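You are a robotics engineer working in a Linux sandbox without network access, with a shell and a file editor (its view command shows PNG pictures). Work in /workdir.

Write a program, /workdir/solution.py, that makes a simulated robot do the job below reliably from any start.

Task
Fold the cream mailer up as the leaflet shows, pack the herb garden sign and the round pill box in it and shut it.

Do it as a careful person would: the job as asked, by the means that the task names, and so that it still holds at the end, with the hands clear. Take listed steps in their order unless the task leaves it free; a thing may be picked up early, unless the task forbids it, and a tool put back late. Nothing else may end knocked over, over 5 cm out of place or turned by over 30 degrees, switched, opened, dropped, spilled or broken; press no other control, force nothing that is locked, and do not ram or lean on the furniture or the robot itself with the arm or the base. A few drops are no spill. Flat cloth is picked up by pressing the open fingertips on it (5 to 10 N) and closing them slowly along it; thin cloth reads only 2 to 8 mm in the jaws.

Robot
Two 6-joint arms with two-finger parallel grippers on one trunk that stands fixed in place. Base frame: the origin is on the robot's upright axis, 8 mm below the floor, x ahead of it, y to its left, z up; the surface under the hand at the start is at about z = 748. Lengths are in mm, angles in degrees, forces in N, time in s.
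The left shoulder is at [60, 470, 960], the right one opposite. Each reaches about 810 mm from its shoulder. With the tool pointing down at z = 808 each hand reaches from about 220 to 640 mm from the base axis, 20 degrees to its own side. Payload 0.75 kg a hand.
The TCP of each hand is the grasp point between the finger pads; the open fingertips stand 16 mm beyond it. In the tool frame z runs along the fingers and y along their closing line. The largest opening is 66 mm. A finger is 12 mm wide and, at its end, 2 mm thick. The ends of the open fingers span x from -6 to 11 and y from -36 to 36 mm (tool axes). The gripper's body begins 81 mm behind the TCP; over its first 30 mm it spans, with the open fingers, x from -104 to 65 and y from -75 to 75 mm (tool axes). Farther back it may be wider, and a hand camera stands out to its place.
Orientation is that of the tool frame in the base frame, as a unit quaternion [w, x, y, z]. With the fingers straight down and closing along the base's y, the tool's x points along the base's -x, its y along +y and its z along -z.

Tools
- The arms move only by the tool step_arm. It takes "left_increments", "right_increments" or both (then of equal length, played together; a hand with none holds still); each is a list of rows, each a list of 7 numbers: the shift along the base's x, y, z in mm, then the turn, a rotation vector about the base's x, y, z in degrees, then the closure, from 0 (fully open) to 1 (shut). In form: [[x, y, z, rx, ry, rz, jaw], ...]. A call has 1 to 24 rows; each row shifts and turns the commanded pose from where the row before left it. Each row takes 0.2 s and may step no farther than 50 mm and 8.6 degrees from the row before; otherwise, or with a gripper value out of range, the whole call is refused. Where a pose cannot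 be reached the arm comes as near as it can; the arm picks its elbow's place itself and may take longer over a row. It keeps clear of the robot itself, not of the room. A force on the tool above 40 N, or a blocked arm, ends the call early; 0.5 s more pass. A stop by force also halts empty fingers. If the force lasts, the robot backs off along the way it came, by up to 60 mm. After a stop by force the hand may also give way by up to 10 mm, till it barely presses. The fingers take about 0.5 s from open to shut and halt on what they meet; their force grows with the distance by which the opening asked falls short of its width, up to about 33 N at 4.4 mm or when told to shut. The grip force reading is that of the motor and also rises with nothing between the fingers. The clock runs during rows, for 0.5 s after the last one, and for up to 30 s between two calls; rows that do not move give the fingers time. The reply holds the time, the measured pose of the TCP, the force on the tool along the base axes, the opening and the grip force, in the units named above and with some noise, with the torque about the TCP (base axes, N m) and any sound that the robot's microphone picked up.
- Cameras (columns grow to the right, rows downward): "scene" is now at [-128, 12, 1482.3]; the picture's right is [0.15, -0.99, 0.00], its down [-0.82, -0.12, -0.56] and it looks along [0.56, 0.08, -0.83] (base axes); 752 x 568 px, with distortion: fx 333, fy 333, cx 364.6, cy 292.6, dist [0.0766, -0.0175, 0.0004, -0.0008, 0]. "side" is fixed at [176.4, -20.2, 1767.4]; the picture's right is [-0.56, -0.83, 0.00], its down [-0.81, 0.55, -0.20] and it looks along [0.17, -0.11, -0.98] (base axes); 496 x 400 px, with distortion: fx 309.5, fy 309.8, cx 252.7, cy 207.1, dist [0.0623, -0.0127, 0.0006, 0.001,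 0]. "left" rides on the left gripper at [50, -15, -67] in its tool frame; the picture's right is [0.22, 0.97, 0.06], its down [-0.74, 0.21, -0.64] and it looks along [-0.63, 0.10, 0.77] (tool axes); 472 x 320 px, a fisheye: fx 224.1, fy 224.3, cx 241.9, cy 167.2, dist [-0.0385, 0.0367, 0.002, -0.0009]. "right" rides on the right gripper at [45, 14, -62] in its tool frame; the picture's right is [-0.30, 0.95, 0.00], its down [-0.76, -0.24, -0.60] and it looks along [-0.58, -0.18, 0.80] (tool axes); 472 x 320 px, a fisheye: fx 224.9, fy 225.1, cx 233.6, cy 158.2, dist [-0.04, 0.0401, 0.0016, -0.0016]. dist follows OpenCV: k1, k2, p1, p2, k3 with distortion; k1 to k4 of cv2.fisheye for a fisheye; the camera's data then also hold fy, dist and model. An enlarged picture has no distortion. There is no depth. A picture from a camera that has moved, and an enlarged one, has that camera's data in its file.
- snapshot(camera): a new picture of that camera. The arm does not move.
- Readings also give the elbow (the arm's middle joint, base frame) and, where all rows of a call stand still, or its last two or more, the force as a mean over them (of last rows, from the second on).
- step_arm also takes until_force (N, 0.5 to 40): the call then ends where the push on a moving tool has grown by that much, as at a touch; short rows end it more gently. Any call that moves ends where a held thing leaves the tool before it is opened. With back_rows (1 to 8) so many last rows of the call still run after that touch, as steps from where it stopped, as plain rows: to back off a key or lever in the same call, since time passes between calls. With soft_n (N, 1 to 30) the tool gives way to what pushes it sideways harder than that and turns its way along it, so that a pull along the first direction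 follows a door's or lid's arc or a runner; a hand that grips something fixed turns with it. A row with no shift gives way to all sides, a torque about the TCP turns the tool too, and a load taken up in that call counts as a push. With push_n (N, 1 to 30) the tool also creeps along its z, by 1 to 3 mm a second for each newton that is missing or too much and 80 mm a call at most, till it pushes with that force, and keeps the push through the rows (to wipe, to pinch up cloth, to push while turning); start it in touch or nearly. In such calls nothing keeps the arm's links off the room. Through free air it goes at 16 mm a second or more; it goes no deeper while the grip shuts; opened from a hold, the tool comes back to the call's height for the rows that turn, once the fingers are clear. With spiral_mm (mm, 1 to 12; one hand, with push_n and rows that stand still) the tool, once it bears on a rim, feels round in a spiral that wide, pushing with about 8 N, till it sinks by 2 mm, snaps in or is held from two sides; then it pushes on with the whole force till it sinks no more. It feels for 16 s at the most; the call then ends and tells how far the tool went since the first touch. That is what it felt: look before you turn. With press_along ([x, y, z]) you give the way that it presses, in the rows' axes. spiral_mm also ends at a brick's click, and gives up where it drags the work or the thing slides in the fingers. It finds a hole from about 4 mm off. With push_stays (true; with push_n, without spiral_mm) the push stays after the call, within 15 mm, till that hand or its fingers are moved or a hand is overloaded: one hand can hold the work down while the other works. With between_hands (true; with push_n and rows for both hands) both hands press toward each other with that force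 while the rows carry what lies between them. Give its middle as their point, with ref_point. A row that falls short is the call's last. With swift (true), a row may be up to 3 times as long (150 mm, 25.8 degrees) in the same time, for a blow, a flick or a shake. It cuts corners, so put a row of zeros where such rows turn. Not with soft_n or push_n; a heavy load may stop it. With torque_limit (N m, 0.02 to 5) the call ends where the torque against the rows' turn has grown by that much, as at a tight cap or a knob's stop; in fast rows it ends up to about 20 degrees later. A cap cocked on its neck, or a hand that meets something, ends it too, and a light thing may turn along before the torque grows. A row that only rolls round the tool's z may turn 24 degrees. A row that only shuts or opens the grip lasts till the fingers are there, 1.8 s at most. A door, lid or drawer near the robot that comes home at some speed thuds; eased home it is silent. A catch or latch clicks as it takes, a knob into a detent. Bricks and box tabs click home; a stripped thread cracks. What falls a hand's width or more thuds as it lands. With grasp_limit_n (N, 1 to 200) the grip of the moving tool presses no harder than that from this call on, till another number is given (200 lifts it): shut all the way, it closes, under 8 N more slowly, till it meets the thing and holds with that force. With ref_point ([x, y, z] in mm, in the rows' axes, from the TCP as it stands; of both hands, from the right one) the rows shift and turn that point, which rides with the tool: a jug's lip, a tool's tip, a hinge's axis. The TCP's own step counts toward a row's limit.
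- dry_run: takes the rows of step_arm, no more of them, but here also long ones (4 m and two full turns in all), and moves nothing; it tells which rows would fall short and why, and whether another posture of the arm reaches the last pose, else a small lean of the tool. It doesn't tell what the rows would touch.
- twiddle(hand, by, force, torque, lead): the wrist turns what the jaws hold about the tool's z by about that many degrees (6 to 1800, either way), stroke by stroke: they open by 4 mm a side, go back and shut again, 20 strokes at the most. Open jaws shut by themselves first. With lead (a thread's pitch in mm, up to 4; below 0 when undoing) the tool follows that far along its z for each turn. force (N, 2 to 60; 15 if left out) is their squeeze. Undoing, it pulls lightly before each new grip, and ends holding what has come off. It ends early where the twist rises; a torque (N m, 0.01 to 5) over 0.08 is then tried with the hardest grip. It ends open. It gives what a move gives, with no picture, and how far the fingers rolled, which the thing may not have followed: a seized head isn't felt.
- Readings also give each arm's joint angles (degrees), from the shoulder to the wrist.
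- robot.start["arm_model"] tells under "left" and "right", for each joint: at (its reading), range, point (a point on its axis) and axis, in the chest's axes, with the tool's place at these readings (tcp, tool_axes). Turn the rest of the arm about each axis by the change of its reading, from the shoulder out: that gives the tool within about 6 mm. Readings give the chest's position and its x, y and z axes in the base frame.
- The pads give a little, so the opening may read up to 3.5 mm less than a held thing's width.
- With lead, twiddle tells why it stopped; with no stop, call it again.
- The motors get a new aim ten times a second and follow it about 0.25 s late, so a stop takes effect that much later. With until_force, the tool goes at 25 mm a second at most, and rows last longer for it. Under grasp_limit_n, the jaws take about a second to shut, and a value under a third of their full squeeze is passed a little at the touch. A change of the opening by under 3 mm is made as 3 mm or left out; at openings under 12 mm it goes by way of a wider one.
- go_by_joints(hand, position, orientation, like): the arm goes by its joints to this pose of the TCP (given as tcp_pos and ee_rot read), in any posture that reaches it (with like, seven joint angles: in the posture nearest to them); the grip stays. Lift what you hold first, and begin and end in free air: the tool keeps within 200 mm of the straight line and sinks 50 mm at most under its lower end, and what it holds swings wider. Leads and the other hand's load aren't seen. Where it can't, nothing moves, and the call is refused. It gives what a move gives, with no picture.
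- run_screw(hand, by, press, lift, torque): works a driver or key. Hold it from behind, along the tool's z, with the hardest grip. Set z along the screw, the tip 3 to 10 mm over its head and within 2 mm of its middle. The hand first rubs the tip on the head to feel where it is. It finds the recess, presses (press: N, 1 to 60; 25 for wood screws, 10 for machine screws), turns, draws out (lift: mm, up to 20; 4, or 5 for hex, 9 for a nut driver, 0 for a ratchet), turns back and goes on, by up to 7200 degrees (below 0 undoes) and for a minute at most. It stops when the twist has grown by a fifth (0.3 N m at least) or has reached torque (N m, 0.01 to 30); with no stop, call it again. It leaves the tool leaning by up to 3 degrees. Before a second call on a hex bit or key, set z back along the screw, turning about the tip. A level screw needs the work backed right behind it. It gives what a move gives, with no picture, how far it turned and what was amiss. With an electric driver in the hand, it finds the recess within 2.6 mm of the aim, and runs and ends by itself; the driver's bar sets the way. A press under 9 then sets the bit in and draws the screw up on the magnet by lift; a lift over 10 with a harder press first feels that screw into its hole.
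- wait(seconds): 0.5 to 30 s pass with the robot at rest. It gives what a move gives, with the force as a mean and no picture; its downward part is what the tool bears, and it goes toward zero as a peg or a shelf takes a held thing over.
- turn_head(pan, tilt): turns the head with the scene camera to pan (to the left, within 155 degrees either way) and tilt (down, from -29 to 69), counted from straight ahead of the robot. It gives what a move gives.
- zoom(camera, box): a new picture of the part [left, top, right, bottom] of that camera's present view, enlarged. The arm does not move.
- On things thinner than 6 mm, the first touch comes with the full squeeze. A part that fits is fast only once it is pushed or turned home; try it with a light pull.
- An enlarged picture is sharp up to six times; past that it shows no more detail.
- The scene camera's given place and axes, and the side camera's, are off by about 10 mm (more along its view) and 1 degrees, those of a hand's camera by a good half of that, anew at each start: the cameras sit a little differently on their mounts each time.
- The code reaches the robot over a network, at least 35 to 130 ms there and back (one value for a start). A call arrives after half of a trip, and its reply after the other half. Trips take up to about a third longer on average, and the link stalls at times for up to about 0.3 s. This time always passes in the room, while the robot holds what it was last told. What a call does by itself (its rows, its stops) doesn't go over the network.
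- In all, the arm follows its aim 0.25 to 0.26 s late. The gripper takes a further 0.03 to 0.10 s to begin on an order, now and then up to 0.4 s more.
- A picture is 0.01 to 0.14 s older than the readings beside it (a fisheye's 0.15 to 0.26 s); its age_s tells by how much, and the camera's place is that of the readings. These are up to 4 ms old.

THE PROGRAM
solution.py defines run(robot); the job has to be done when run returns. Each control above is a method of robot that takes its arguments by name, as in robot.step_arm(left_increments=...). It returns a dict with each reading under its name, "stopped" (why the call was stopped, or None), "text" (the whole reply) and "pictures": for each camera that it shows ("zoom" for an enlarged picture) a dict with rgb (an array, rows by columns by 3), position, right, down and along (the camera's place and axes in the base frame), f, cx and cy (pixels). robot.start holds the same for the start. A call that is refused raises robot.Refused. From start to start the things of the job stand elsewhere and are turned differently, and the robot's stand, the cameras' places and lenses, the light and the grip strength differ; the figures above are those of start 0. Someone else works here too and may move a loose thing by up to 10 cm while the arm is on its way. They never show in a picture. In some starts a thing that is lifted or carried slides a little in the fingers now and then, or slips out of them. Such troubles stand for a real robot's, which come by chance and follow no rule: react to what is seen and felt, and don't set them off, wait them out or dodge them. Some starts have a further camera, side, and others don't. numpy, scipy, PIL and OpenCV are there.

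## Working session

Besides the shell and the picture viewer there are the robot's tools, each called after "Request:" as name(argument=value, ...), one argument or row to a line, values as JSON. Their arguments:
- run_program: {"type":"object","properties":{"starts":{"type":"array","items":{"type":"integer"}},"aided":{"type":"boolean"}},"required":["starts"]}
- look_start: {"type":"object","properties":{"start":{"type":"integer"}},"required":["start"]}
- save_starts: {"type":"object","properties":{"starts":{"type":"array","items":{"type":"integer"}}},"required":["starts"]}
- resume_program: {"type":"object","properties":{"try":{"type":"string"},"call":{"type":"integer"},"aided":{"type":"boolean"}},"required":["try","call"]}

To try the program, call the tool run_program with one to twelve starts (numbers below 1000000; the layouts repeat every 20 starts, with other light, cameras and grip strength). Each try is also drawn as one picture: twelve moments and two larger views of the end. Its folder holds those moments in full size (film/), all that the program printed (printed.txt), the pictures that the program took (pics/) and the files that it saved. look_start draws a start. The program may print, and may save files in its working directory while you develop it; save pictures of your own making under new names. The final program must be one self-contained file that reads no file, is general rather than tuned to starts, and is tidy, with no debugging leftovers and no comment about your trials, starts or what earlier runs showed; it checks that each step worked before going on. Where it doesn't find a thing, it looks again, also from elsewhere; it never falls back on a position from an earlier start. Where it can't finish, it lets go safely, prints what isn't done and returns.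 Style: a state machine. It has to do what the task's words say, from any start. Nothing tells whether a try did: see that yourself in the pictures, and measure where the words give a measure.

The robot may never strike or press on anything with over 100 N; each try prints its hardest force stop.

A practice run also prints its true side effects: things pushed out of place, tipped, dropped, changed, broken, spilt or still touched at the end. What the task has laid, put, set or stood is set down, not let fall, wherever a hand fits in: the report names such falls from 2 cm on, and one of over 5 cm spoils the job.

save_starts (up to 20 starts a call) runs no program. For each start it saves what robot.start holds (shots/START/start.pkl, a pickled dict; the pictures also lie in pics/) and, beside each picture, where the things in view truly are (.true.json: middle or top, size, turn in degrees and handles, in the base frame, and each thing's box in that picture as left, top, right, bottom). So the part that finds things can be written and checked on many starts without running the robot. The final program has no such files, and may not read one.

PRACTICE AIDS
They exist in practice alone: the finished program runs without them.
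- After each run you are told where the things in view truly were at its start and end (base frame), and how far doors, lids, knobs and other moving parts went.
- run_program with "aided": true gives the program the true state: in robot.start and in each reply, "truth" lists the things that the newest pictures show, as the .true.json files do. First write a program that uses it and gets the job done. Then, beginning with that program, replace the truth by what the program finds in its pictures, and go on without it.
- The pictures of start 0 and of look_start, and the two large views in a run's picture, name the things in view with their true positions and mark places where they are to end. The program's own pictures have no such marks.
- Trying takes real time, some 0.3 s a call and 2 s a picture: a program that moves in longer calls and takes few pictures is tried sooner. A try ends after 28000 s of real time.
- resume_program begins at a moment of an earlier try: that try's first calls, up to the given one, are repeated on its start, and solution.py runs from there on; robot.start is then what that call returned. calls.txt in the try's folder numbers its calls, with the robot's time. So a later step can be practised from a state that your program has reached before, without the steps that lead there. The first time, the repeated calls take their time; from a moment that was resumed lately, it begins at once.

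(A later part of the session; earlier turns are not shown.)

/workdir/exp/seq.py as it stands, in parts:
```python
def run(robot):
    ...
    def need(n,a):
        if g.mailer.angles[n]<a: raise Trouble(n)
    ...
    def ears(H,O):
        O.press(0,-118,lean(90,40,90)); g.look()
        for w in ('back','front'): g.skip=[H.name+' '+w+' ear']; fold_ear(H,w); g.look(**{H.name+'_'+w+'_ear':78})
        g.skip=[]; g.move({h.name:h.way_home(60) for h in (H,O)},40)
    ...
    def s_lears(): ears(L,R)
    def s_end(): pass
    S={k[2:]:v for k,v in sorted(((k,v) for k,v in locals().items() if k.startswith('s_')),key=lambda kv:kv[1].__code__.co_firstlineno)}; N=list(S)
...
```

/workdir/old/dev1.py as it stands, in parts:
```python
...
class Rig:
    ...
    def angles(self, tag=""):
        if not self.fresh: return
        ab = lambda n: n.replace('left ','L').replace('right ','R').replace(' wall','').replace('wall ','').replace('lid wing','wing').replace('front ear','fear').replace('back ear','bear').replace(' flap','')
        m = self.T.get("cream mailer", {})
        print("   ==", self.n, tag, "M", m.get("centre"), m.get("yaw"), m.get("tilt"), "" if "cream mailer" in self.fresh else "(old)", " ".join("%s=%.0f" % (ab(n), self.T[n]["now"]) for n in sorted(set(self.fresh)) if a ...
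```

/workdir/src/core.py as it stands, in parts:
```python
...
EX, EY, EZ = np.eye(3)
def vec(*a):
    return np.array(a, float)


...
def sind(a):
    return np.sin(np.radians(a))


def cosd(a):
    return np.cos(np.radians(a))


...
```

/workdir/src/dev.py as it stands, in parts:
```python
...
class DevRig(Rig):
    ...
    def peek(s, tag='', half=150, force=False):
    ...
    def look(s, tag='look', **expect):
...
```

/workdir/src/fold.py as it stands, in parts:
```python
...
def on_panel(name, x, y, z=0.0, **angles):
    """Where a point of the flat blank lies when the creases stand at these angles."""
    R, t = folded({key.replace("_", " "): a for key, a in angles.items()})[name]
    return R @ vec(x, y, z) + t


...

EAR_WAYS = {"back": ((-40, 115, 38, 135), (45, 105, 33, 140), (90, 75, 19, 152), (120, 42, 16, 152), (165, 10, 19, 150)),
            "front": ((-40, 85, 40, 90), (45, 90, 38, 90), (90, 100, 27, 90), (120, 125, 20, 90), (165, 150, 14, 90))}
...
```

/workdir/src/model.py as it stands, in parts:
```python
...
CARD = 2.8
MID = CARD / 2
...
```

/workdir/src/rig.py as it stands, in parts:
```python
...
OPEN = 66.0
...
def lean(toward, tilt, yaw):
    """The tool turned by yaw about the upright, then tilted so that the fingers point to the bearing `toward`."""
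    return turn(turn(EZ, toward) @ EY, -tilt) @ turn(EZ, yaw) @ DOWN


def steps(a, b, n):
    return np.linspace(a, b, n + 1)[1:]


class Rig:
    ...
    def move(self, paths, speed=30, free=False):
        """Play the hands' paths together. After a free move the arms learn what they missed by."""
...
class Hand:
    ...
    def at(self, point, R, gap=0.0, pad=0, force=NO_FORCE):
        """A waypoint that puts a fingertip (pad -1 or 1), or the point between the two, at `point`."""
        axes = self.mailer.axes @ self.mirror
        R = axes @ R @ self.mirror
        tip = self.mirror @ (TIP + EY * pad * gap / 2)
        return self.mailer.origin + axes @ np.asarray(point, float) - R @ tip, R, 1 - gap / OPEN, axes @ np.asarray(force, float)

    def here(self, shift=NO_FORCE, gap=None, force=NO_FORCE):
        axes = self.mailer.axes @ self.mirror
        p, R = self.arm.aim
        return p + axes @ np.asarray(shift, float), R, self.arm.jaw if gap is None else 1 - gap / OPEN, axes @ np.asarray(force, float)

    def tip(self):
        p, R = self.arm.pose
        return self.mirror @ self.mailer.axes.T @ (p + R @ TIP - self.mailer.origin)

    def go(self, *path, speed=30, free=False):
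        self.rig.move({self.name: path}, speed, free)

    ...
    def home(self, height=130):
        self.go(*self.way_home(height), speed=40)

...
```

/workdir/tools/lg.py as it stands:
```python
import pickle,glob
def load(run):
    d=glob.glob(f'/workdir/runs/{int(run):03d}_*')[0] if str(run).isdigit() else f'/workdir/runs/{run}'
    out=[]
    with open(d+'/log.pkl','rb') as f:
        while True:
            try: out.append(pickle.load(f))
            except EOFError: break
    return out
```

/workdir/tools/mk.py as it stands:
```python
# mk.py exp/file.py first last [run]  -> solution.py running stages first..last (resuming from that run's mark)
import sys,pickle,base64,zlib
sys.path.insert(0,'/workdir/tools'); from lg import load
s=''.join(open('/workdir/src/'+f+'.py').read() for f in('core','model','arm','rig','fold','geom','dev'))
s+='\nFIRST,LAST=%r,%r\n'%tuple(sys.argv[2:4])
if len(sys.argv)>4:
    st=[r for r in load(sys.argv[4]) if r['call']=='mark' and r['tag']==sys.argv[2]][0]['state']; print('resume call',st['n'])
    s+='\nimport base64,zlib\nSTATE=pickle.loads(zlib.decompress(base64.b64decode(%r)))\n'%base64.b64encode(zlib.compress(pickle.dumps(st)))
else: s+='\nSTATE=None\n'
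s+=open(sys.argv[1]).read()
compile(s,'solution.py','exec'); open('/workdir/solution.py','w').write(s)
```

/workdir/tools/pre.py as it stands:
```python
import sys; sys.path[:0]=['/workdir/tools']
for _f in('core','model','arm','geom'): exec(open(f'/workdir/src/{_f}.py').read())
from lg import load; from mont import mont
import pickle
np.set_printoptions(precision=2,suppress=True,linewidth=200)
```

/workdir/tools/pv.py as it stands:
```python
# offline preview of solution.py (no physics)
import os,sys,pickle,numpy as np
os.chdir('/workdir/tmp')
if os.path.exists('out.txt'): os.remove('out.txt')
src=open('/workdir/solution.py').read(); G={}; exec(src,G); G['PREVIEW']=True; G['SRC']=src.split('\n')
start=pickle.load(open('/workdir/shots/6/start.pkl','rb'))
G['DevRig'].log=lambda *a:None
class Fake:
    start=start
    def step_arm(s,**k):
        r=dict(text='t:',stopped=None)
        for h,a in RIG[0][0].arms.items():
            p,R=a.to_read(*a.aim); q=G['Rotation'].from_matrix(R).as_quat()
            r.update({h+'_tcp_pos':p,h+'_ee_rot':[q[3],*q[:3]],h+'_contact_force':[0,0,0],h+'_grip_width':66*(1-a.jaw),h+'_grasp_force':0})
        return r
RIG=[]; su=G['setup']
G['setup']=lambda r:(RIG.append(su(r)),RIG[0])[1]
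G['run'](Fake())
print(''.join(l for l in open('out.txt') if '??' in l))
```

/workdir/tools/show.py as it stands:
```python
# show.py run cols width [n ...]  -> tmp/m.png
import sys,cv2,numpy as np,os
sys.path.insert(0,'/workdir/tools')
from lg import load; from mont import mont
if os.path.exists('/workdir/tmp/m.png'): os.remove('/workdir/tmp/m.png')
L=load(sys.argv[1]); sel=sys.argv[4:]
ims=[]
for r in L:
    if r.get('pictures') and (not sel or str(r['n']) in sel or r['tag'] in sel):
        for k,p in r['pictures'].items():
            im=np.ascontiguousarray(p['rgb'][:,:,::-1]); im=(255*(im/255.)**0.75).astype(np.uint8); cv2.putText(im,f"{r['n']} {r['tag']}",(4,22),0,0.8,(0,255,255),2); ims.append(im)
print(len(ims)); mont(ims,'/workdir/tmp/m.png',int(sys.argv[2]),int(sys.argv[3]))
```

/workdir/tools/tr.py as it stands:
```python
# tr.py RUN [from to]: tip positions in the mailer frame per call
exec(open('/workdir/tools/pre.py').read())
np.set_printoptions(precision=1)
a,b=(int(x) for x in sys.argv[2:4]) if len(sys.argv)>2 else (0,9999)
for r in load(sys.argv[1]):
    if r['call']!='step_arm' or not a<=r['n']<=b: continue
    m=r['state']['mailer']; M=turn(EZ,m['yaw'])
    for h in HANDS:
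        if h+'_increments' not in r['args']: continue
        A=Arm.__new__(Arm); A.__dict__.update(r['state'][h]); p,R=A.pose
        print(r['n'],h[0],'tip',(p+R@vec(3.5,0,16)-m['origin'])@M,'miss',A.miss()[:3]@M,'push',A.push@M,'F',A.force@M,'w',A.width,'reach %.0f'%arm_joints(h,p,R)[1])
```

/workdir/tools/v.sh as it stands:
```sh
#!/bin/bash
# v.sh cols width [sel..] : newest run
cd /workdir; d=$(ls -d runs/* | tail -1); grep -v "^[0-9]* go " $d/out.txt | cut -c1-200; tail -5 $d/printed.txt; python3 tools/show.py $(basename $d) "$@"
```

```bash
cd /workdir; tools/v.sh 6 320 "back ear" "front ear"
```

```text
# 24 t=46 back
    29 r miss [ 5.2 -3.9 -0.4] F [ 6.1  0.8 -1.3] w 0.0
   == 30 under M [356.0, -10.0, 751.0] -7.0 3  Louter=2 Lfear=2 back=37 lid=4 w 66.0 0.0
    31 r miss [ 6.3 -4.6 -1.5] F [ 3.5  0.9 -0.8] w 0.0
   == 33 over M [356.0, -10.0, 747.0] -7.0   Louter=2 back=127 lid=10 w 66.0 0.0
    35 r miss [ 4.  -1.2  4.4] F [ 4.4 -3.3 18.6] w 0.0
   == 36 press M [356.0, -10.0, 747.0] -7.0   Lbear=-10 back=143 lid=5 Rbear=-10 w 66.0 0.0
   == 41 look M [356.0, -10.0, 747.0] -7.0   Lbear=-2 back=75 Rbear=-2 w 65.7 0.0
# 41 t=79 move
    45 r miss [-4.8  4.9  1. ] F [-7.3 -1.1 11. ] w 0.0
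   == 47 look M [387.0, -24.0, 747.0] -1.0    w 0.0 0.0
# 47 t=87 front0
    51 r miss [-9.2  0.5 -0. ] F [-6.6 -6.3  7.3] w 66.0
    53 r miss [-3.5 -2.4 -9.7] F [-13.5  -1.6  -0.3] w 66.0
   == 54 lift M [389.0, -24.0, 747.0] 0.0   back=73 front=30 w 57.9 66.0
   == 57 look M [389.0, -24.0, 747.0] 0.0   front=11 w 57.9 66.0
# 57 t=103 front
   == 63 edge M [390.0, -24.0, 748.0] 0.0 1  Louter=-2 front=73 w 66.0 33.3
   == 65 over M [390.0, -24.0, 747.0] 0.0   Louter=2 front=134 w 66.0 33.0
    66 r miss [-7.3  0.9  0.5] F [-12.4 -10.7  17.8] w 33.6
   == 67 press M [390.0, -24.0, 747.0] 0.0   Lfear=-7 front=142 Rfear=-8 w 66.0 33.6
   == 71 look M [390.0, -24.0, 747.0] 0.0   front=75 w 66.0 32.5
# 71 t=127 rears
   == 74 look M [390.0, -25.0, 747.0] 0.0    w 66.0 32.5
    76 r miss [ 11.9 -18.9  -3.1] F [ -3.2 -11.3   1.1] w 0.0
   == 77 back ear M [390.0, -24.0, 751.0] 0.0 3  Louter=3 Router=-2 Rbear=61 Rwing=50 w 66.0 0.0
    78 r miss [ 47.5 -50.7  10.9] F [ -2.3 -27.8  14.7] w 0.0
   == 79 back ear M [409.0, -15.0, 751.0] 6.0 3  Lbear=-10 Rbear=38 Rwing=92 w 66.0 0.0
   == 81 look M [382.0, -22.0, 748.0] -4.0 1  Lbear=-12 Rbear=30 Rwing=46 w 65.8 0.0
   == 84 front ear M [382.0, -22.0, 747.0] -4.0 1  back=76 Rfear=88 w 65.8 0.0
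   == 86 front ear M [382.0, -22.0, 747.0] -4.0 1  Lbear=-10 back=62 front=68 Rfear=166 w 65.8 0.0
   == 88 look M [382.0, -22.0, 747.0] -4.0   Rfear=85 w 65.8 0.0
# 89 t=157 lears
   == 92 look M [383.0, -21.0, 747.0] -3.0   Router=2 Rbear=27 w 66.0 65.8
    94 l miss [20.1 19.5  0.5] F [-0.6 10.7  3.6] w 0.0
   == 95 back ear M [383.0, -21.0, 754.0] -3.0 5  Lbear=58 Lwing=49 Router=5 Rbear=14 w 0.0 65.8
   !! 96 ['stops so far: 1', 'stopped in row 6 (left hand): the arm was blocked (hand on something outside); the commanded pose is now the measured one']
TROUBLE stopped in row 6 (left hand): the arm was blocked (hand on something outside); the commanded pose is now the measured one
   == 97 trouble M [384.0, -22.0, 761.0] -4.0 9  Lbear=36 Lwing=58 back=66 Router=9 Rbear=22 w 0.0 66.0
5
```

```bash
cd /workdir && python3 - <<'E'
s=open('src/fold.py').read()
a=s.index('EAR_WAYS')
s=s[:a]+'''# For each ear: its angle, the hand's lean (bearing, tilt) and the opening of the jaws.
EAR_WAYS = {"back": ((-40, 95, 40, 56), (45, 90, 40, 56), (90, 80, 28, 56), (120, 62, 17, 50), (165, 25, 14, 40)),
            "front": ((-40, 85, 40, 0), (45, 90, 38, 0), (90, 100, 27, 0), (120, 125, 20, 0), (165, 150, 14, 0))}


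def fold_ear(hand, wall):
    """Sweep an ear round its crease with one fingertip, low down so that its wall does not tip."""
    ways = np.array(EAR_WAYS[wall], float).T
    x = {"back": 66, "front": -66}[wall]

    def finger(point, a):
        toward, tilt, gap = (np.interp(a, ways[0], w) for w in ways[1:])
        return hand.at(point, lean(toward, tilt, 90), gap, -1)

    def behind(a):
        ear = "right %s ear" % wall
        return finger(on_panel(ear, x, -121, -3, **{wall: hand.mailer.angles[wall], ear: a}), a)

    outside = vec(x * 1.35, -122, 12)
    hand.go(finger(outside + (0, -70, 50), -40), finger(outside + (0, -25, 4), -40), free=True)
    hand.go(finger(outside, -40), *[behind(a) for a in steps(-15, 90, 7)], speed=10)
    hand.rig.peek(wall + ' ear')
    hand.go(*[behind(a) for a in steps(90, 170, 7)], speed=10)
    hand.rig.peek(wall + ' ear')
    hand.go(*[behind(a) for a in steps(170, 65, 7)], finger((x / 2.5, -160, 50), 45), speed=18)
'''
open('src/fold.py','w').write(s)
E
python3 tools/mk.py exp/seq.py rears lears 37; python3 tools/pv.py
```

```text
resume call 71
   ?? fold_ear hand.go(*[behind(a) for a in steps(90, 170, 7)], s | 7 r:lid(3,rail,6) r:right wing(3,rail,6)
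   ?? fold_ear hand.go(*[behind(a) for a in steps(90, 170, 7)], s | 7 l:lid(3,rail,6) l:left wing(3,rail,6)
```

Request:
resume_program(
  try="runs/037_start6",
  call=71,
  aided=true,
)

```text
start 6: the program ran to its end; ended at 185 s after 36 calls; force stops 0; side effects: none; picture: runs/038_start6/film.png
truly, at the start (base frame, mm): cream mailer middle [364.0, 24.0, 747.0], turned -91.0 degrees; herb garden sign middle [541.0, -395.0, 753.0], turned -17.0 degrees; cream mailer inside top [368.0, 24.0, 748.0], turned -91.0 degrees; round pill box middle [308.0, 338.0, 753.0], turned 50.0 degrees; cream mailer left wall top middle [366.0, 177.0, 747.0], turned to 0.0 degrees (shut 90.0, open 0.0); cream mailer left outer wall middle [366.0, 143.0, 747.0], turned to -0.0 degrees (shut 90.0, open 0.0); cream mailer left inner wall middle [367.0, 210.0, 747.0], turned to 0.0 degrees (shut 90.0, open 0.0); cream mailer left back ear middle [449.0, 131.0, 747.0], turned to 0.0 degrees (shut 90.0, open 0.0); cream mailer left front ear middle [283.0, 134.0, 747.0], turned to -0.0 degrees (shut 90.0, open 0.0); cream mailer left lid wing middle [533.0, 121.0, 747.0], turned to 0.0 degrees (shut 90.0, open 0.0); cream mailer back wall middle [449.0, 23.0, 747.0], turned to -0.0 degrees (shut 90.0, open 0.0); cream mailer front wall middle [280.0, 25.0, 747.0], turned to 0.0 degrees (shut 90.0, open 0.0); cream mailer lid middle [532.0, 21.0, 747.0], turned to -0.0 degrees (shut 90.0, open 0.0); cream mailer right front ear middle [279.0, -84.0, 747.0], turned to -0.0 degrees (shut 90.0, open 0.0); cream mailer right outer wall middle [362.0, -95.0, 747.0], turned to -0.0 degrees (shut 90.0, open 0.0); cream mailer right wall top middle [362.0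, -129.0, 747.0], turned to 0.0 degrees (shut 90.0, open 0.0)
truly, at the end (base frame, mm): cream mailer middle [391.0, -25.0, 747.0], turned -90.0 degrees; herb garden sign middle [541.0, -395.0, 753.0], turned -17.0 degrees; cream mailer inside top [395.0, -25.0, 748.0], turned -90.0 degrees; round pill box middle [308.0, 338.0, 753.0], turned 50.0 degrees; cream mailer left inner wall middle [391.0, 161.0, 747.0], turned to 1.1 degrees (shut 90.0, open 0.0); cream mailer right inner wall middle [391.0, -211.0, 747.0], turned to 0.1 degrees (shut 90.0, open 0.0); cream mailer right lid wing middle [485.0, -124.0, 853.0], turned to 0.2 degrees (shut 90.0, open 0.0); cream mailer left wall top middle [391.0, 128.0, 747.0], turned to 0.2 degrees (shut 90.0, open 0.0); cream mailer right wall top middle [391.0, -178.0, 747.0], turned to 0.2 degrees (shut 90.0, open 0.0); cream mailer left lid wing middle [485.0, 75.0, 853.0], turned to -0.0 degrees (shut 90.0, open 0.0); cream mailer left outer wall middle [391.0, 94.0, 747.0], turned to 0.0 degrees (shut 90.0, open 0.0); cream mailer left front ear middle [350.0, 62.0, 782.0], turned to 85.9 degrees (shut 90.0, open 0.0); cream mailer right outer wall middle [391.0, -144.0, 747.0], turned to -0.0 degrees (shut 90.0, open 0.0); cream mailer right front ear middle [350.0, -112.0, 782.0], turned to 85.3 degrees (shut 90.0, open 0.0); cream mailer right back ear middle [434.0, -111.0, 783.0], turned to 86.2 degrees (shut 90.0, open 0.0); cream mailer left back ear middle [434.0, 62.0, 783.0], turned to 86.8 degrees (shut 90.0, open 0.0)
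truly, parts that move: cream mailer left wall top turns from 90 (shut) to 0 (open) degrees: 0 at the start, -0.4 to 1.3 on the way, 0.2 at the end; cream mailer left outer wall turns from 90 (shut) to 0 (open) degrees: -0 at the start, -2.5 to 2.7 on the way, 0 at the end; cream mailer left inner wall turns from 90 (shut) to 0 (open) degrees: 0 at the start, 0 to 1.2 on the way, 1.1 at the end; cream mailer left back ear turns from 90 (shut) to 0 (open) degrees: 0 at the start, -10.2 to 170.2 on the way, 86.8 at the end; cream mailer left front ear turns from 90 (shut) to 0 (open) degrees: -0 at the start, -7.4 to 166.9 on the way, 85.9 at the end; cream mailer left lid wing turns from 90 (shut) to 0 (open) degrees: 0 at the start, 0 to 0 on the way, -0 at the end; cream mailer back wall turns from 90 (shut) to 0 (open) degrees: -0 at the start, -0 to 142.8 on the way, 67.8 at the end; cream mailer front wall turns from 90 (shut) to 0 (open) degrees: 0 at the start, 0 to 142 on the way, 70.5 at the end
```

```bash
cd /workdir; tools/v.sh 4 480 "back ear" "front ear"
```

```text
# 71 t=127 rears
   == 74 look M [390.0, -25.0, 747.0] 0.0   Lbear=-2 back=72 front=75 lid=4 Rbear=-2 w 66.0 32.5
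   == 77 back ear M [390.0, -25.0, 747.0] 0.0   Rbear=89 w 66.0 55.5
   == 79 back ear M [390.0, -25.0, 747.0] 0.0   back=66 Rbear=168 w 66.0 41.2
   == 81 look M [390.0, -25.0, 747.0] 0.0   Rbear=86 w 66.0 54.4
   == 84 front ear M [390.0, -25.0, 747.0] 0.0   Rfear=90 w 66.0 0.0
   == 86 front ear M [390.0, -25.0, 747.0] 0.0   front=69 Rfear=166 w 66.0 0.0
   == 88 look M [390.0, -25.0, 747.0] 0.0   Rfear=85 w 66.0 0.0
# 89 t=156 lears
   == 92 look M [391.0, -25.0, 747.0] 0.0    w 66.0 65.5
   == 95 back ear M [391.0, -25.0, 747.0] 0.0   Lbear=89 back=76 w 55.8 65.5
   == 97 back ear M [391.0, -25.0, 747.0] 0.0   Lbear=170 back=69 w 39.4 65.5
   == 99 look M [391.0, -25.0, 747.0] 0.0   Lbear=87 w 54.4 65.5
   == 102 front ear M [391.0, -25.0, 747.0] 0.0   Lfear=92 front=75 w 0.0 65.5
   == 104 front ear M [391.0, -25.0, 747.0] 0.0   Lfear=167 front=71 w 0.0 65.5
   == 106 look M [391.0, -25.0, 747.0] 0.0   Lfear=86 w 0.0 65.5
# 107 t=184 end
8
```

```bash
cd /workdir
for r in 024 025 027 030 031; do echo $r; grep "==" runs/${r}_*/out.txt | cut -c1-170 | sed 's/M \[.*\] *[-0-9.]* *//' ; done
```

```text
024
   == 71 ear 0  back=12 front=84 Lfear=-31 Rfear=84
   == 73 ear 0  back=12 front=78 Lfear=-31 Rfear=156
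   == 75 pinch 0  back=12 front=90 Lfear=-31 Rfear=172
   == 77 rest 0  back=12 front=79 Lfear=-31 Rfear=93
   == 82 lift 0  back=12 front=79 Lfear=-31 Rfear=93 Rinner=48 Router=8 Rtop=22
   == 84 rest 0  back=12 front=79 Lfear=-31 Rfear=93 Rinner=22 Router=1 Rtop=8
   == 87 under 0  back=12 front=79 Lfear=-31 Rfear=93 Rinner=33 Router=16 Rtop=14
   == 89 raise 0  back=12 front=79 Lfear=-31 Rfear=93 Rinner=40 Router=64 Rtop=18
   == 91 over 0  back=12 front=79 Lfear=-31 Rfear=93 Rinner=80 Router=82 Rtop=23
   == 93 open 0  back=12 front=80 Lfear=-31 Rfear=77 Rinner=97 Router=26 Rtop=18
   == 95 down 0  back=12 front=80 Lfear=-31 Rfear=98 Rinner=135 Router=31 Rtop=19
   == 97 down 0  back=12 front=80 Lfear=-31 Rfear=93 Rinner=152 Router=28 Rtop=18
   == 99 pinch 0  back=12 front=80 Lfear=-31 Rfear=90 Rinner=146 Router=22 Rtop=14
   == 101 rest 0  back=12 front=80 Lfear=-31 Rfear=90 Rinner=82 Rtop=9
025
   == 91 over 0  back=12 front=79 Lfear=-31 Rfear=93 Rinner=57 Router=80 Rtop=22
   == 93 open 0  back=12 front=79 Lfear=-31 Rfear=93 Rinner=53 Router=86 Rtop=19
   == 95 down 0  back=12 front=80 Lfear=-31 Rfear=101 Rinner=104 Router=89 Rtop=18
   == 97 down 0  back=12 front=81 Lfear=-31 Rfear=90 Rinner=129 Router=90 Rtop=34
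   == 99 pinch 0  back=12 front=81 Lfear=-31 Rfear=90 Rinner=124 Router=90 Rtop=55
   == 101 press 0  back=12 front=81 Lfear=-31 Rfear=90 Rinner=121 Router=90 Rtop=59
   == 103 rest 0  back=12 front=81 Lfear=-31 Rfear=86 Rinner=71 Rtop=28
027
   == 92 raise 0  back=12 front=79 Lfear=-31 Rfear=93 Rinner=25 Router=83 Rtop=10
   == 94 over 0  back=12 front=78 Lfear=-31 Rfear=139 Rinner=41 Router=97 Rtop=21
   == 97 down 0  back=12 front=78 Lfear=-31 Rfear=110 Rinner=61 Router=94 Rtop=41
   == 99 down 0  back=12 front=78 Lfear=-31 Rfear=101 Rinner=71 Router=92 Rtop=60
   == 101 down 0  back=12 front=79 Lfear=-31 Rfear=90 Rinner=104 Router=90 Rtop=60
   == 104 pinch 1  back=12 front=80 Lfear=-31 Louter=1 Rfear=90 Rinner=119 Router=90 Rtop=54
   == 107 pinch 1  back=12 front=80 Lfear=-31 Louter=1 Rfear=90 Rinner=122 Router=90 Rtop=55
   == 109 rest 1  back=11 front=82 Lbear=1 Lfear=-30 Louter=0 lid=-1 Rfear=88 Rinner=70 Rtop=32
030
   == 94 over 0  back=12 front=79 Lfear=-31 Rfear=111 Rinner=37 Router=94 Rtop=19
   == 97 down 0  back=12 front=79 Lfear=-31 Rfear=95 Rinner=47 Router=91 Rtop=56
   == 100 grip 0  back=12 front=90 Lfear=-31 Rfear=93 Rinner=43 Router=90 Rtop=61
   == 102 down 0  back=12 front=90 Lfear=-31 Rfear=89 Rinner=48 Router=89 Rtop=98
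   == 104 down 0  back=12 front=90 Lfear=-31 Rfear=89 Rinner=62 Router=89 Rtop=98
   == 106 pinch 0  back=12 front=90 Lfear=-31 Rfear=89 Rinner=72 Router=89 Rtop=91
   == 108 rest 0  back=12 front=90 Lfear=-31 Rfear=89 Rinner=35 Router=51 Rtop=54
   == 110 free 12  back=12 front=83 Lfear=-31 Rfear=89 Rinner=35 Router=50 Rtop=54
031
   == 106 low 0  back=12 front=90 Lfear=-31 Rfear=89 Rinner=56 Router=89 Rtop=98
   == 108 pinch 0  back=12 front=90 Lfear=-31 Rfear=90 Rinner=110 Router=90 Rtop=70
   == 110 press 0  back=12 front=90 Lfear=-31 Rfear=90 Rinner=100 Router=90 Rtop=80
   == 112 rest 0  back=12 front=90 Lfear=-31 Rfear=90 Rinner=99 Router=90 Rtop=80
   == 114 free 12  back=12 front=90 Lfear=-31 Rfear=90 Rinner=99 Router=90 Rtop=80
```

```bash
cd /workdir && cat >> src/fold.py <<'E'


ACROSS = lean(0, 0, 180)


def hold_floor(hand):
    """Press on the floor with one finger, the jaws astride this hand's own side wall."""
    spot = vec(-18, -60, CARD)
    hand.go(hand.at((-30, -150, 120), ACROSS, OPEN, -1), hand.at(spot + EZ * 95, ACROSS, OPEN, -1),
            hand.at(spot + EZ * 12, ACROSS, OPEN, -1), free=True)
    hand.go(hand.at(spot, ACROSS, OPEN, -1), hand.at(spot, ACROSS, OPEN, -1, -EZ * 20), speed=5)


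def leave_box(hand):
    x, y, _ = hand.tip()
    hand.go(hand.here(), hand.here(EZ * 30), hand.at((x - 6, y, 100), ACROSS, OPEN), hand.at((-35, -190, 130), ACROSS, OPEN))
    hand.home()


def start_side(hand, holder):
    R, preload = lean(90, 6, 180), 7
    hand.go(hand.at((0, -224, 80), R, OPEN, 1), hand.at((0, -224, 13), R, OPEN, 1), free=True)
    hand.go(hand.at((0, -222, 1), R, OPEN, 1, -EZ * 2), hand.at((0, -213.7, 1), R, OPEN, 1, -EZ * 2), speed=4)
    hand.rig.move({holder.name: [holder.here(force=(0, preload / 2, -20))],
                   hand.name: [hand.at((0, -213.7, 1), R, OPEN, 1, (0, preload, -2))]})
    hand.go(*[hand.at((0, y, z), R, OPEN, 1, (0, preload * share, 1.5)) for y, z, share in (
        (-213, 8, 1), (-211, 17, 1), (-207, 27, 1), (-200, 37, 0.8), (-191, 46, 0.6), (-180, 53, 0.5))])
    hand.rig.peek('lift')
    hand.rig.move({holder.name: [holder.here(force=-EZ * 20)],
                   hand.name: [hand.at((0, y, z), R, OPEN, 1) for y, z in ((-195, 46), (-207, 35), (-225, 30), (-230, 70))]}, 15)


def behind_side(hand, a, r, R, push=0.0):
    return hand.at((0, -88.2 - r * cosd(a), MID + r * sind(a)), R, force=push * vec(0, sind(a), cosd(a)))


def raise_side(hand):
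    R = lean(90, 42, 90)
    hand.go(hand.at((0, -250, 70), R), hand.at((0, -230, 12), R), free=True)
    hand.go(hand.at((0, -217, 4), R), hand.at((0, -198, 4), R),
            *[behind_side(hand, a, r, R, 1) for a, r in ((8, 105), (16, 98), (25, 88), (35, 75), (48, 60))], speed=8)
    hand.rig.peek('under')
    hand.go(*[behind_side(hand, a, 54, R, 2.5) for a in steps(48, 92, 5)], speed=10)
    hand.rig.peek('raise')
    hand.go(*[behind_side(hand, a, 56, R) for a in steps(92, 40, 3)], hand.at((0, -190, 45), R), speed=20)


def right_walls(hand):
    """Pull the front and back walls upright by pressing on the sloping edges of both ears."""
    R = lean(90, 52, 90)

    def on_ears(wall, force=0.0, rise=0.0):
        x, y, z = on_panel("right back ear", 104, -122, MID, back=wall, right_back_ear=88)
        return hand.at((0, y + 13, z + 3 + rise), R, min(OPEN, 2 * x - 12), force=-EZ * force)

    hand.go(hand.at((0, -130, 110), R, OPEN), on_ears(66, rise=22), free=True)
    hand.go(on_ears(66), on_ears(68, 4), speed=6)
    hand.rig.peek('ears')
    hand.go(*[on_ears(wall, 4 + (wall - 68) / 4) for wall in steps(68, 94, 7)])
    hand.rig.peek('ears')


def roll_side(hand):
    R = lean(90, 28, 165)
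    hand.go(hand.at((0, -185, 70), R), behind_side(hand, 40, 82, R), free=True)
    hand.go(*[behind_side(hand, a, 79, R) for a in steps(40, 90, 5)], speed=10)
    hand.rig.peek('raise')

    def finger(y, z, gap, inward=0.0, down=0.0):
        return hand.at((0, y, z), ACROSS, gap, -1, (0, inward, -down))

    hand.go(hand.at((0, -82, 79), lean(90, 15, 175), force=(0, 3, -2)), finger(-75, 77, 0, 4, 5), speed=8)
    hand.rig.peek('over')
    hand.go(finger(-75, 77, 30, 3, 5), finger(-71, 70, 26, 2, 6), finger(-70, 66, 23, 2, 6), speed=3)
    hand.rig.peek('down')
    hand.go(finger(-70, 60, 23, 2, 7), finger(-70, 53, 23, 1, 8), speed=3)
    hand.rig.peek('down')
    hand.go(finger(-67, 40, 26, 0, 3), finger(-55, 20, 35), finger(-55, 14, 35), speed=5)
    hand.rig.peek('low')
    hand.go(finger(-68, 12, 22), finger(-76, 16, 14), finger(-81, 17, 8), finger(-81, 17, 8), speed=3)
    hand.rig.peek('pinch')
    hand.go(finger(-81, 10, 8, 0, 4), speed=4)
    hand.rig.peek('press')
    hand.go(finger(-65, 22, 40), finger(-65, 22, 40), speed=5)
    leave_box(hand)
E
python3 - <<'E'
s=open('/workdir/exp/seq.py').read()
s=s.replace("    def s_end","""    def side0(H,O):
        hold_floor(O); g.look(); g.skip=[H.name+' outer']; start_side(H,O); g.look(); raise_side(H); g.look(**{H.name+'_outer':43,H.name+'_inner':25}); need(H.name+' outer',25)
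    def s_rside(): side0(R,L)
    def s_walls(): g.skip=[]; leave_box(L); g.look(); g.skip=['left front ear','left back ear']; right_walls(L); g.look(front=91,back=91)
    def s_rroll(): g.skip=['right outer','right front ear','right back ear','left front ear','left back ear']; roll_side(R); L.go(L.here(),L.here((0,-20,40))); L.home(); g.look(right_outer=90,right_top=90,right_inner=90); need('right outer',85)
    def s_lside(): side0(L,R)
    def s_lroll(): g.skip=['left outer','left front ear','left back ear']; roll_side(L); leave_box(R); g.look(left_outer=90,left_top=90,left_inner=90)
    def s_end""")
open('/workdir/exp/seq.py','w').write(s)
E
python3 - <<'E'
s=open('/workdir/tools/mk.py').read()
s=s.replace("if r['call']=='mark' and r['tag']==sys.argv[2]][0]","if r['call']=='mark' and r['tag'] in (sys.argv[2],'end')][0]")
open('/workdir/tools/mk.py','w').write(s)
E
python3 tools/mk.py exp/seq.py rside lroll 38; python3 tools/pv.py
```

```text
resume call 107
   ?? roll_side hand.go(hand.at((0, -185, 70), R), behind_side(han | 13 r:roll(roll -168,12)
   ?? roll_side hand.go(*[behind_side(hand, a, 79, R) for a in ste | 10 r:tuck(0,rail,9) r:right wing(3,cube,9)
   ?? roll_side hand.go(hand.at((0, -82, 79), lean(90, 15, 175), f | 6 r:lid(0,cube,5) r:tuck(0,rail,1) r:right wing(0,cube,5)
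   ?? roll_side hand.go(finger(-75, 77, 30, 3, 5), finger(-71, 70, | 11 r:lid(0,cube,0) r:right wing(0,cube,10) r:tuck(4,cube,0)
   ?? roll_side hand.go(finger(-70, 60, 23, 2, 7), finger(-70, 53, | 5 r:lid(3,cube,4) r:right wing(0,cube,4)
   ?? roll_side hand.go(finger(-67, 40, 26, 0, 3), finger(-55, 20, | 10 r:lid(0,cube,9) r:right wing(0,cube,9)
   ?? roll_side hand.go(finger(-68, 12, 22), finger(-76, 16, 14),  | 7 r:right wing(0,cube,6) r:lid(0,cube,2)
   ?? roll_side hand.go(finger(-81, 10, 8, 0, 4), speed=4) | 2 r:right wing(0,cube,1)
   ?? roll_side hand.go(finger(-65, 22, 40), finger(-65, 22, 40),  | 4 r:right wing(0,cube,3)
   ?? leave_box hand.go(hand.here(), hand.here(EZ * 30), hand.at(( | 8 r:right wing(0,cube,2)
   ?? s_rroll def s_rroll(): g.skip=['right outer','right front  | 5 l:left wing(4,rail,2)
   ?? hold_floor hand.go(hand.at((-30, -150, 120), ACROSS, OPEN, -1 | 21 r:right wing(0,cube,19)
   ?? hold_floor hand.go(hand.at(spot, ACROSS, OPEN, -1), hand.at(s | 7 r:front(3,root-,6) r:right wing(1,cube,0)
   ?? start_side hand.rig.move({holder.name: [holder.here(force=(0, | 2 r:front(3,root-,1) r:right wing(2,cube,1)
   ?? start_side hand.rig.move({holder.name: [holder.here(force=-EZ | 9 r:front(3,root-,8) r:right wing(2,cube,8)
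   ?? raise_side hand.go(*[behind_side(hand, a, 54, R, 2.5) for a i | 6 l:left wing(3,rail,5)
   ?? roll_side hand.go(*[behind_side(hand, a, 79, R) for a in ste | 10 l:tuck(0,rail,9)
   ?? roll_side hand.go(hand.at((0, -82, 79), lean(90, 15, 175), f | 6 l:lid(1,cube,5) l:tuck(0,rail,1) l:left wing(0,cube,4)
   ?? roll_side hand.go(finger(-75, 77, 30, 3, 5), finger(-71, 70, | 11 l:lid(1,cube,0) l:left wing(0,cube,10)
   ?? roll_side hand.go(finger(-70, 60, 23, 2, 7), finger(-70, 53, | 5 l:lid(3,cube,4) l:left wing(0,cube,4)
   ?? roll_side hand.go(finger(-67, 40, 26, 0, 3), finger(-55, 20, | 10 l:lid(0,cube,9) l:left wing(0,cube,9)
   ?? roll_side hand.go(finger(-68, 12, 22), finger(-76, 16, 14),  | 7 l:left wing(0,cube,6) l:lid(0,cube,1)
   ?? roll_side hand.go(finger(-81, 10, 8, 0, 4), speed=4) | 2 l:left wing(0,cube,1)
   ?? roll_side hand.go(finger(-65, 22, 40), finger(-65, 22, 40),  | 4 l:left wing(0,cube,3)
   ?? leave_box hand.go(hand.here(), hand.here(EZ * 30), hand.at(( | 8 l:left wing(0,cube,2)
   ?? leave_box hand.go(hand.here(), hand.here(EZ * 30), hand.at(( | 12 r:right wing(0,cube,5) r:front(3,root-,3)
```

```bash
cd /workdir && python3 - <<'E'
s=open('src/fold.py').read()
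s=s.replace("ACROSS = lean(0, 0, 180)","ACROSS = lean(0, 15, 180)").replace("spot = vec(-18, -60, CARD)","spot = vec(0, -60, CARD + 1)")
s=s.replace('''    R = lean(90, 28, 165)
    hand.go(hand.at((0, -185, 70), R), behind_side(hand, 40, 82, R), free=True)
    hand.go(*[behind_side(hand, a, 79, R) for a in steps(40, 90, 5)], speed=10)
    hand.rig.peek('raise')

''','')
s=s.replace('''    hand.go(hand.at((0, -82, 79), lean(90, 15, 175), force=(0, 3, -2)), finger''','''    hand.go(finger(-185, 110, 0), finger(-165, 79, 0), free=True)
    hand.go(finger(-92, 79, 0, 1.5), speed=10)
    hand.rig.peek('raise')
    hand.go(finger(-82, 79, 0, 3, 2), finger''')
s=s.replace("hand.at((x - 6, y, 100), ACROSS, OPEN), hand.at((-35, -190, 130), ACROSS, OPEN))","hand.at((x - 3, y, 90), ACROSS, OPEN), hand.at((-25, -200, 120), ACROSS, OPEN))")
s=s.replace("for a in steps(48, 92, 5)","for a in steps(48, 88, 5)").replace("steps(92, 40, 3)","steps(88, 40, 3)")
open('src/fold.py','w').write(s)
E
python3 tools/mk.py exp/seq.py rside lroll 38; python3 tools/pv.py
```

```text
resume call 107
   ?? roll_side hand.go(finger(-82, 79, 0, 3, 2), finger(-75, 77,  | 3 r:lid(0,cube,2) r:tuck(2,cube,2) r:right wing(3,cube,2)
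   ?? roll_side hand.go(finger(-75, 77, 30, 3, 5), finger(-71, 70, | 11 r:lid(0,cube,0) r:right wing(1,cube,10) r:tuck(4,cube,0)
   ?? roll_side hand.go(finger(-70, 60, 23, 2, 7), finger(-70, 53, | 5 r:lid(3,cube,0) r:right wing(1,cube,0)
   ?? roll_side hand.go(finger(-67, 40, 26, 0, 3), finger(-55, 20, | 10 r:lid(3,cube,1) r:right wing(3,cube,2)
   ?? leave_box hand.go(hand.here(), hand.here(EZ * 30), hand.at(( | 9 r:right wing(2,cube,2)
   ?? s_rroll def s_rroll(): g.skip=['right outer','right front  | 5 l:left wing(4,rail,2)
   ?? hold_floor hand.go(hand.at((-30, -150, 120), ACROSS, OPEN, -1 | 21 r:right wing(2,cube,18)
   ?? hold_floor hand.go(hand.at(spot, ACROSS, OPEN, -1), hand.at(s | 7 r:front(4,root-,6)
   ?? start_side hand.rig.move({holder.name: [holder.here(force=(0, | 2 r:front(4,root-,1)
   ?? start_side hand.rig.move({holder.name: [holder.here(force=-EZ | 9 r:front(4,root-,8)
   ?? roll_side hand.go(finger(-82, 79, 0, 3, 2), finger(-75, 77,  | 3 l:lid(2,cube,2) l:tuck(2,cube,2)
   ?? roll_side hand.go(finger(-75, 77, 30, 3, 5), finger(-71, 70, | 11 l:lid(2,cube,0) l:left wing(0,cube,10)
   ?? roll_side hand.go(finger(-70, 60, 23, 2, 7), finger(-70, 53, | 5 l:lid(3,cube,4) l:left wing(0,cube,4)
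   ?? roll_side hand.go(finger(-67, 40, 26, 0, 3), finger(-55, 20, | 10 l:lid(0,cube,5) l:left wing(0,cube,5)
   ?? roll_side hand.go(finger(-68, 12, 22), finger(-76, 16, 14),  | 7 l:left wing(1,cube,6) l:lid(2,cube,2)
   ?? roll_side hand.go(finger(-81, 10, 8, 0, 4), speed=4) | 2 l:left wing(2,cube,1)
   ?? roll_side hand.go(finger(-65, 22, 40), finger(-65, 22, 40),  | 4 l:left wing(1,cube,3)
   ?? leave_box hand.go(hand.here(), hand.here(EZ * 30), hand.at(( | 9 l:left wing(0,cube,1)
   ?? leave_box hand.go(hand.here(), hand.here(EZ * 30), hand.at(( | 11 r:right wing(3,cube,5) r:front(4,root-,3)
```

```bash
cd /workdir && sed -i 's/ACROSS = lean(0, 15, 180)/ACROSS = lean(0, 19, 180)/; s/spot = vec(0, -60, CARD + 1)/spot = vec(3, -60, CARD + 1)/; s/return hand.at((0, y, z), ACROSS, gap, -1/return hand.at((-4, y, z), ACROSS, gap, -1/' src/fold.py; python3 tools/mk.py exp/seq.py rside lroll 38; python3 tools/pv.py | grep -v "cube"
```

```text
resume call 107
   ?? roll_side hand.go(finger(-67, 40, 26, 0, 3), finger(-55, 20, | 10 r:front(0,root-,9)
   ?? roll_side hand.go(finger(-68, 12, 22), finger(-76, 16, 14),  | 7 r:front(0,root-,3)
   ?? roll_side hand.go(finger(-81, 10, 8, 0, 4), speed=4) | 2 r:front(0,root-,1)
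   ?? roll_side hand.go(finger(-65, 22, 40), finger(-65, 22, 40),  | 4 r:front(0,root-,1)
   ?? leave_box hand.go(hand.here(), hand.here(EZ * 30), hand.at(( | 9 r:front(3,root-,0)
   ?? s_rroll def s_rroll(): g.skip=['right outer','right front  | 5 l:left wing(4,rail,2)
   ?? hold_floor hand.go(hand.at(spot, ACROSS, OPEN, -1), hand.at(s | 7 r:front(2,root-,6)
   ?? start_side hand.rig.move({holder.name: [holder.here(force=(0, | 2 r:front(2,root-,1)
   ?? start_side hand.rig.move({holder.name: [holder.here(force=-EZ | 9 r:front(2,root-,8)
   ?? roll_side hand.go(finger(-67, 40, 26, 0, 3), finger(-55, 20, | 10 l:front(0,root+,9)
   ?? roll_side hand.go(finger(-68, 12, 22), finger(-76, 16, 14),  | 7 l:front(0,root+,3)
   ?? roll_side hand.go(finger(-81, 10, 8, 0, 4), speed=4) | 2 l:front(0,root+,1)
   ?? roll_side hand.go(finger(-65, 22, 40), finger(-65, 22, 40),  | 4 l:front(0,root+,1)
   ?? leave_box hand.go(hand.here(), hand.here(EZ * 30), hand.at(( | 9 l:front(3,root+,0)
   ?? leave_box hand.go(hand.here(), hand.here(EZ * 30), hand.at(( | 11 r:front(2,root-,3)
```

Request:
resume_program(
  try="runs/038_start6",
  call=107,
  aided=true,
)

```text
start 6: the program ran to its end; ended at 243 s after 37 calls; force stops 1, the hardest at 42 N; side effects: om right side is still touched; om right roll is still touched; om right inner is still touched; om left front ear is still touched; om left back ear is still touched; picture: runs/039_start6/film.png
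truly, at the start (base frame, mm): cream mailer middle [364.0, 24.0, 747.0], turned -91.0 degrees; herb garden sign middle [541.0, -395.0, 753.0], turned -17.0 degrees; cream mailer inside top [368.0, 24.0, 748.0], turned -91.0 degrees; round pill box middle [308.0, 338.0, 753.0], turned 50.0 degrees; cream mailer left wall top middle [366.0, 177.0, 747.0], turned to 0.0 degrees (shut 90.0, open 0.0); cream mailer left outer wall middle [366.0, 143.0, 747.0], turned to -0.0 degrees (shut 90.0, open 0.0); cream mailer left inner wall middle [367.0, 210.0, 747.0], turned to 0.0 degrees (shut 90.0, open 0.0); cream mailer left back ear middle [449.0, 131.0, 747.0], turned to 0.0 degrees (shut 90.0, open 0.0); cream mailer left front ear middle [283.0, 134.0, 747.0], turned to -0.0 degrees (shut 90.0, open 0.0); cream mailer left lid wing middle [533.0, 121.0, 747.0], turned to 0.0 degrees (shut 90.0, open 0.0); cream mailer back wall middle [449.0, 23.0, 747.0], turned to -0.0 degrees (shut 90.0, open 0.0); cream mailer front wall middle [280.0, 25.0, 747.0], turned to 0.0 degrees (shut 90.0, open 0.0); cream mailer lid middle [532.0, 21.0, 747.0], turned to -0.0 degrees (shut 90.0, open 0.0); cream mailer right front ear middle [279.0, -84.0, 747.0], turned to -0.0 degrees (shut 90.0, open 0.0); cream mailer right outer wall middle [362.0, -95.0, 747.0], turned to -0.0 degrees (shut 90.0, open 0.0); cream mailer right wall top middle [362.0, -129.0, 747.0], turned to 0.0 degrees (shut 90.0, open 0.0)
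truly, at the end (base frame, mm): cream mailer middle [394.0, -17.0, 747.0], turned -87.0 degrees; herb garden sign middle [541.0, -395.0, 753.0], turned -17.0 degrees; cream mailer inside top [398.0, -17.0, 748.0], turned -87.0 degrees; round pill box middle [308.0, 338.0, 753.0], turned 50.0 degrees; cream mailer right wall top middle [399.0, -99.0, 809.0], turned to 60.3 degrees (shut 90.0, open 0.0); cream mailer right inner wall middle [397.0, -66.0, 806.0], turned to 35.3 degrees (shut 90.0, open 0.0); cream mailer left back ear middle [430.0, 68.0, 782.0], turned to 94.4 degrees (shut 90.0, open 0.0); cream mailer left front ear middle [356.0, 66.0, 778.0], turned to 89.6 degrees (shut 90.0, open 0.0); cream mailer right outer wall middle [399.0, -104.0, 777.0], turned to 92.8 degrees (shut 90.0, open 0.0); cream mailer right front ear middle [360.0, -90.0, 778.0], turned to 125.7 degrees (shut 90.0, open 0.0); cream mailer right back ear middle [439.0, -93.0, 781.0], turned to 104.9 degrees (shut 90.0, open 0.0); cream mailer left outer wall middle [388.0, 102.0, 747.0], turned to 0.1 degrees (shut 90.0, open 0.0); cream mailer front wall middle [337.0, -20.0, 777.0], turned to 83.9 degrees (shut 90.0, open 0.0); cream mailer left wall top middle [386.0, 136.0, 747.0], turned to 0.2 degrees (shut 90.0, open 0.0); cream mailer left lid wing middle [475.0, 87.0, 856.0], turned to -0.0 degrees (shut 90.0, open 0.0); cream mailer back wall middle [457.0, -13.0, 776.0], turned to 72.1 degrees (shut 90.0, open 0.0)
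truly, parts that move: cream mailer left wall top turns from 90 (shut) to 0 (open) degrees: 0 at the start, -0.3 to 0.2 on the way, 0.2 at the end; cream mailer left outer wall turns from 90 (shut) to 0 (open) degrees: -0 at the start, -0 to 0.2 on the way, 0.1 at the end; cream mailer left inner wall turns from 90 (shut) to 0 (open) degrees: 0 at the start, 0 to 1.1 on the way, 1.1 at the end; cream mailer left back ear turns from 90 (shut) to 0 (open) degrees: 0 at the start, -2 to 170.2 on the way, 94.4 at the end; cream mailer left front ear turns from 90 (shut) to 0 (open) degrees: -0 at the start, -1.1 to 166.9 on the way, 89.6 at the end; cream mailer left lid wing turns from 90 (shut) to 0 (open) degrees: 0 at the start, 0 to 0 on the way, -0 at the end; cream mailer back wall turns from 90 (shut) to 0 (open) degrees: -0 at the start, -0 to 76.7 on the way, 72.1 at the end; cream mailer front wall turns from 90 (shut) to 0 (open) degrees: 0 at the start, 0 to 83.9 on the way, 83.9 at the end
```

```bash
cd /workdir; tools/v.sh 6 320 under raise ears over down low pinch press
```

```text
# 107 t=184 rside
   == 110 look M [391.0, -25.0, 747.0] 0.0   Lbear=87 Lfear=86 back=68 front=70 lid=4 Rfear=85 Rbear=86 w 66.0 65.8
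    112 r miss [ 0.5 -7.8 -0.6] F [-7.2 -7.1 10.6] w 66.0
   == 115 lift M [392.0, -25.0, 747.0] 0.0   Router=4 Rtop=24 Rinner=40 w 66.0 66.0
   == 117 look M [392.0, -25.0, 747.0] 0.0   Rtop=8 Rinner=17 w 66.0 65.8
    119 r miss [ 5.6 -6.2  1.4] F [-4.  -7.4  5.2] w 0.0
   == 120 under M [392.0, -24.0, 747.0] 0.0   Router=49 Rtop=10 w 66.0 0.0
   == 122 raise M [392.0, -24.0, 747.0] 0.0   Rfear=100 Router=94 Rtop=9 Rbear=99 w 66.0 0.0
   == 124 look M [392.0, -24.0, 747.0] 0.0   Rfear=85 Router=44 Rbear=86 w 66.0 0.0
# 124 t=215 walls
   == 127 look M [392.0, -24.0, 747.0] 0.0    w 66.0 0.0
   == 130 ears M [392.0, -24.0, 747.0] 0.0    w 66.0 0.0
   == 132 ears M [390.0, -24.0, 747.0] 1.0   Lfear=84 back=73 front=83 w 14.2 0.0
   == 133 look M [390.0, -24.0, 747.0] 1.0    w 14.2 0.0
# 133 t=228 rroll
   == 136 raise M [390.0, -24.0, 747.0] 1.0   Rfear=89 Router=86 Rtop=12 Rinner=20 Rbear=88 w 14.2 0.0
   == 138 over M [390.0, -24.0, 747.0] 1.0   Rfear=113 Router=93 Rtop=25 Rinner=32 Rbear=98 w 14.2 0.0
   == 140 down M [390.0, -22.0, 747.0] 1.0   Lbear=89 Rfear=89 Router=87 Rtop=62 Rinner=38 Rbear=89 w 14.2 22.9
    141 r miss [-2.4  7.4  9.3] F [-1.5 -1.8 18.8] w 22.9
   == 142 down M [390.0, -22.0, 747.0] 1.0   Router=90 Rinner=42 Rbear=98 w 14.2 22.9
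   !! 143 ['stops so far: 1, the hardest at 42 N', 'stopped in row 8 (right hand): the force on the tool passed its limit at 42 N (the readings are from after the stop); the commande']
TROUBLE stopped in row 8 (right hand): the force on the tool passed its limit at 42 N (the readings are from after the stop); the commanded pose is now the measured one
   == 144 trouble M [394.0, -17.0, 747.0] 3.0   Lbear=94 Lfear=90 Rfear=126 Router=93 Rinner=35 Rbear=105 w 15.1 30.8
8
```

```bash
cd /workdir && python3 tools/tr.py 39 128 132; python3 tools/show.py 039_start6 3 640 127 130 132 136 140 142
```

```text
128 l tip [ 0.1 72.3 86.6] miss [ 0.1 -1.  -0.5] push [0. 0. 0.] F [-1.6  1.7  1.9] w 66.0 reach 418
129 l tip [-1.4 72.2 60.7] miss [-1.3 -1.1 -3.9] push [ 0.  0. -4.] F [ 0.3 -0.3  1.5] w 66.0 reach 419
131 l tip [-0.7 73.9 48.7] miss [-0.7  0.5 -2.9] push [  0.    0.  -10.5] F [-2.7  1.7 10.2] w 14.2 reach 419
6
```

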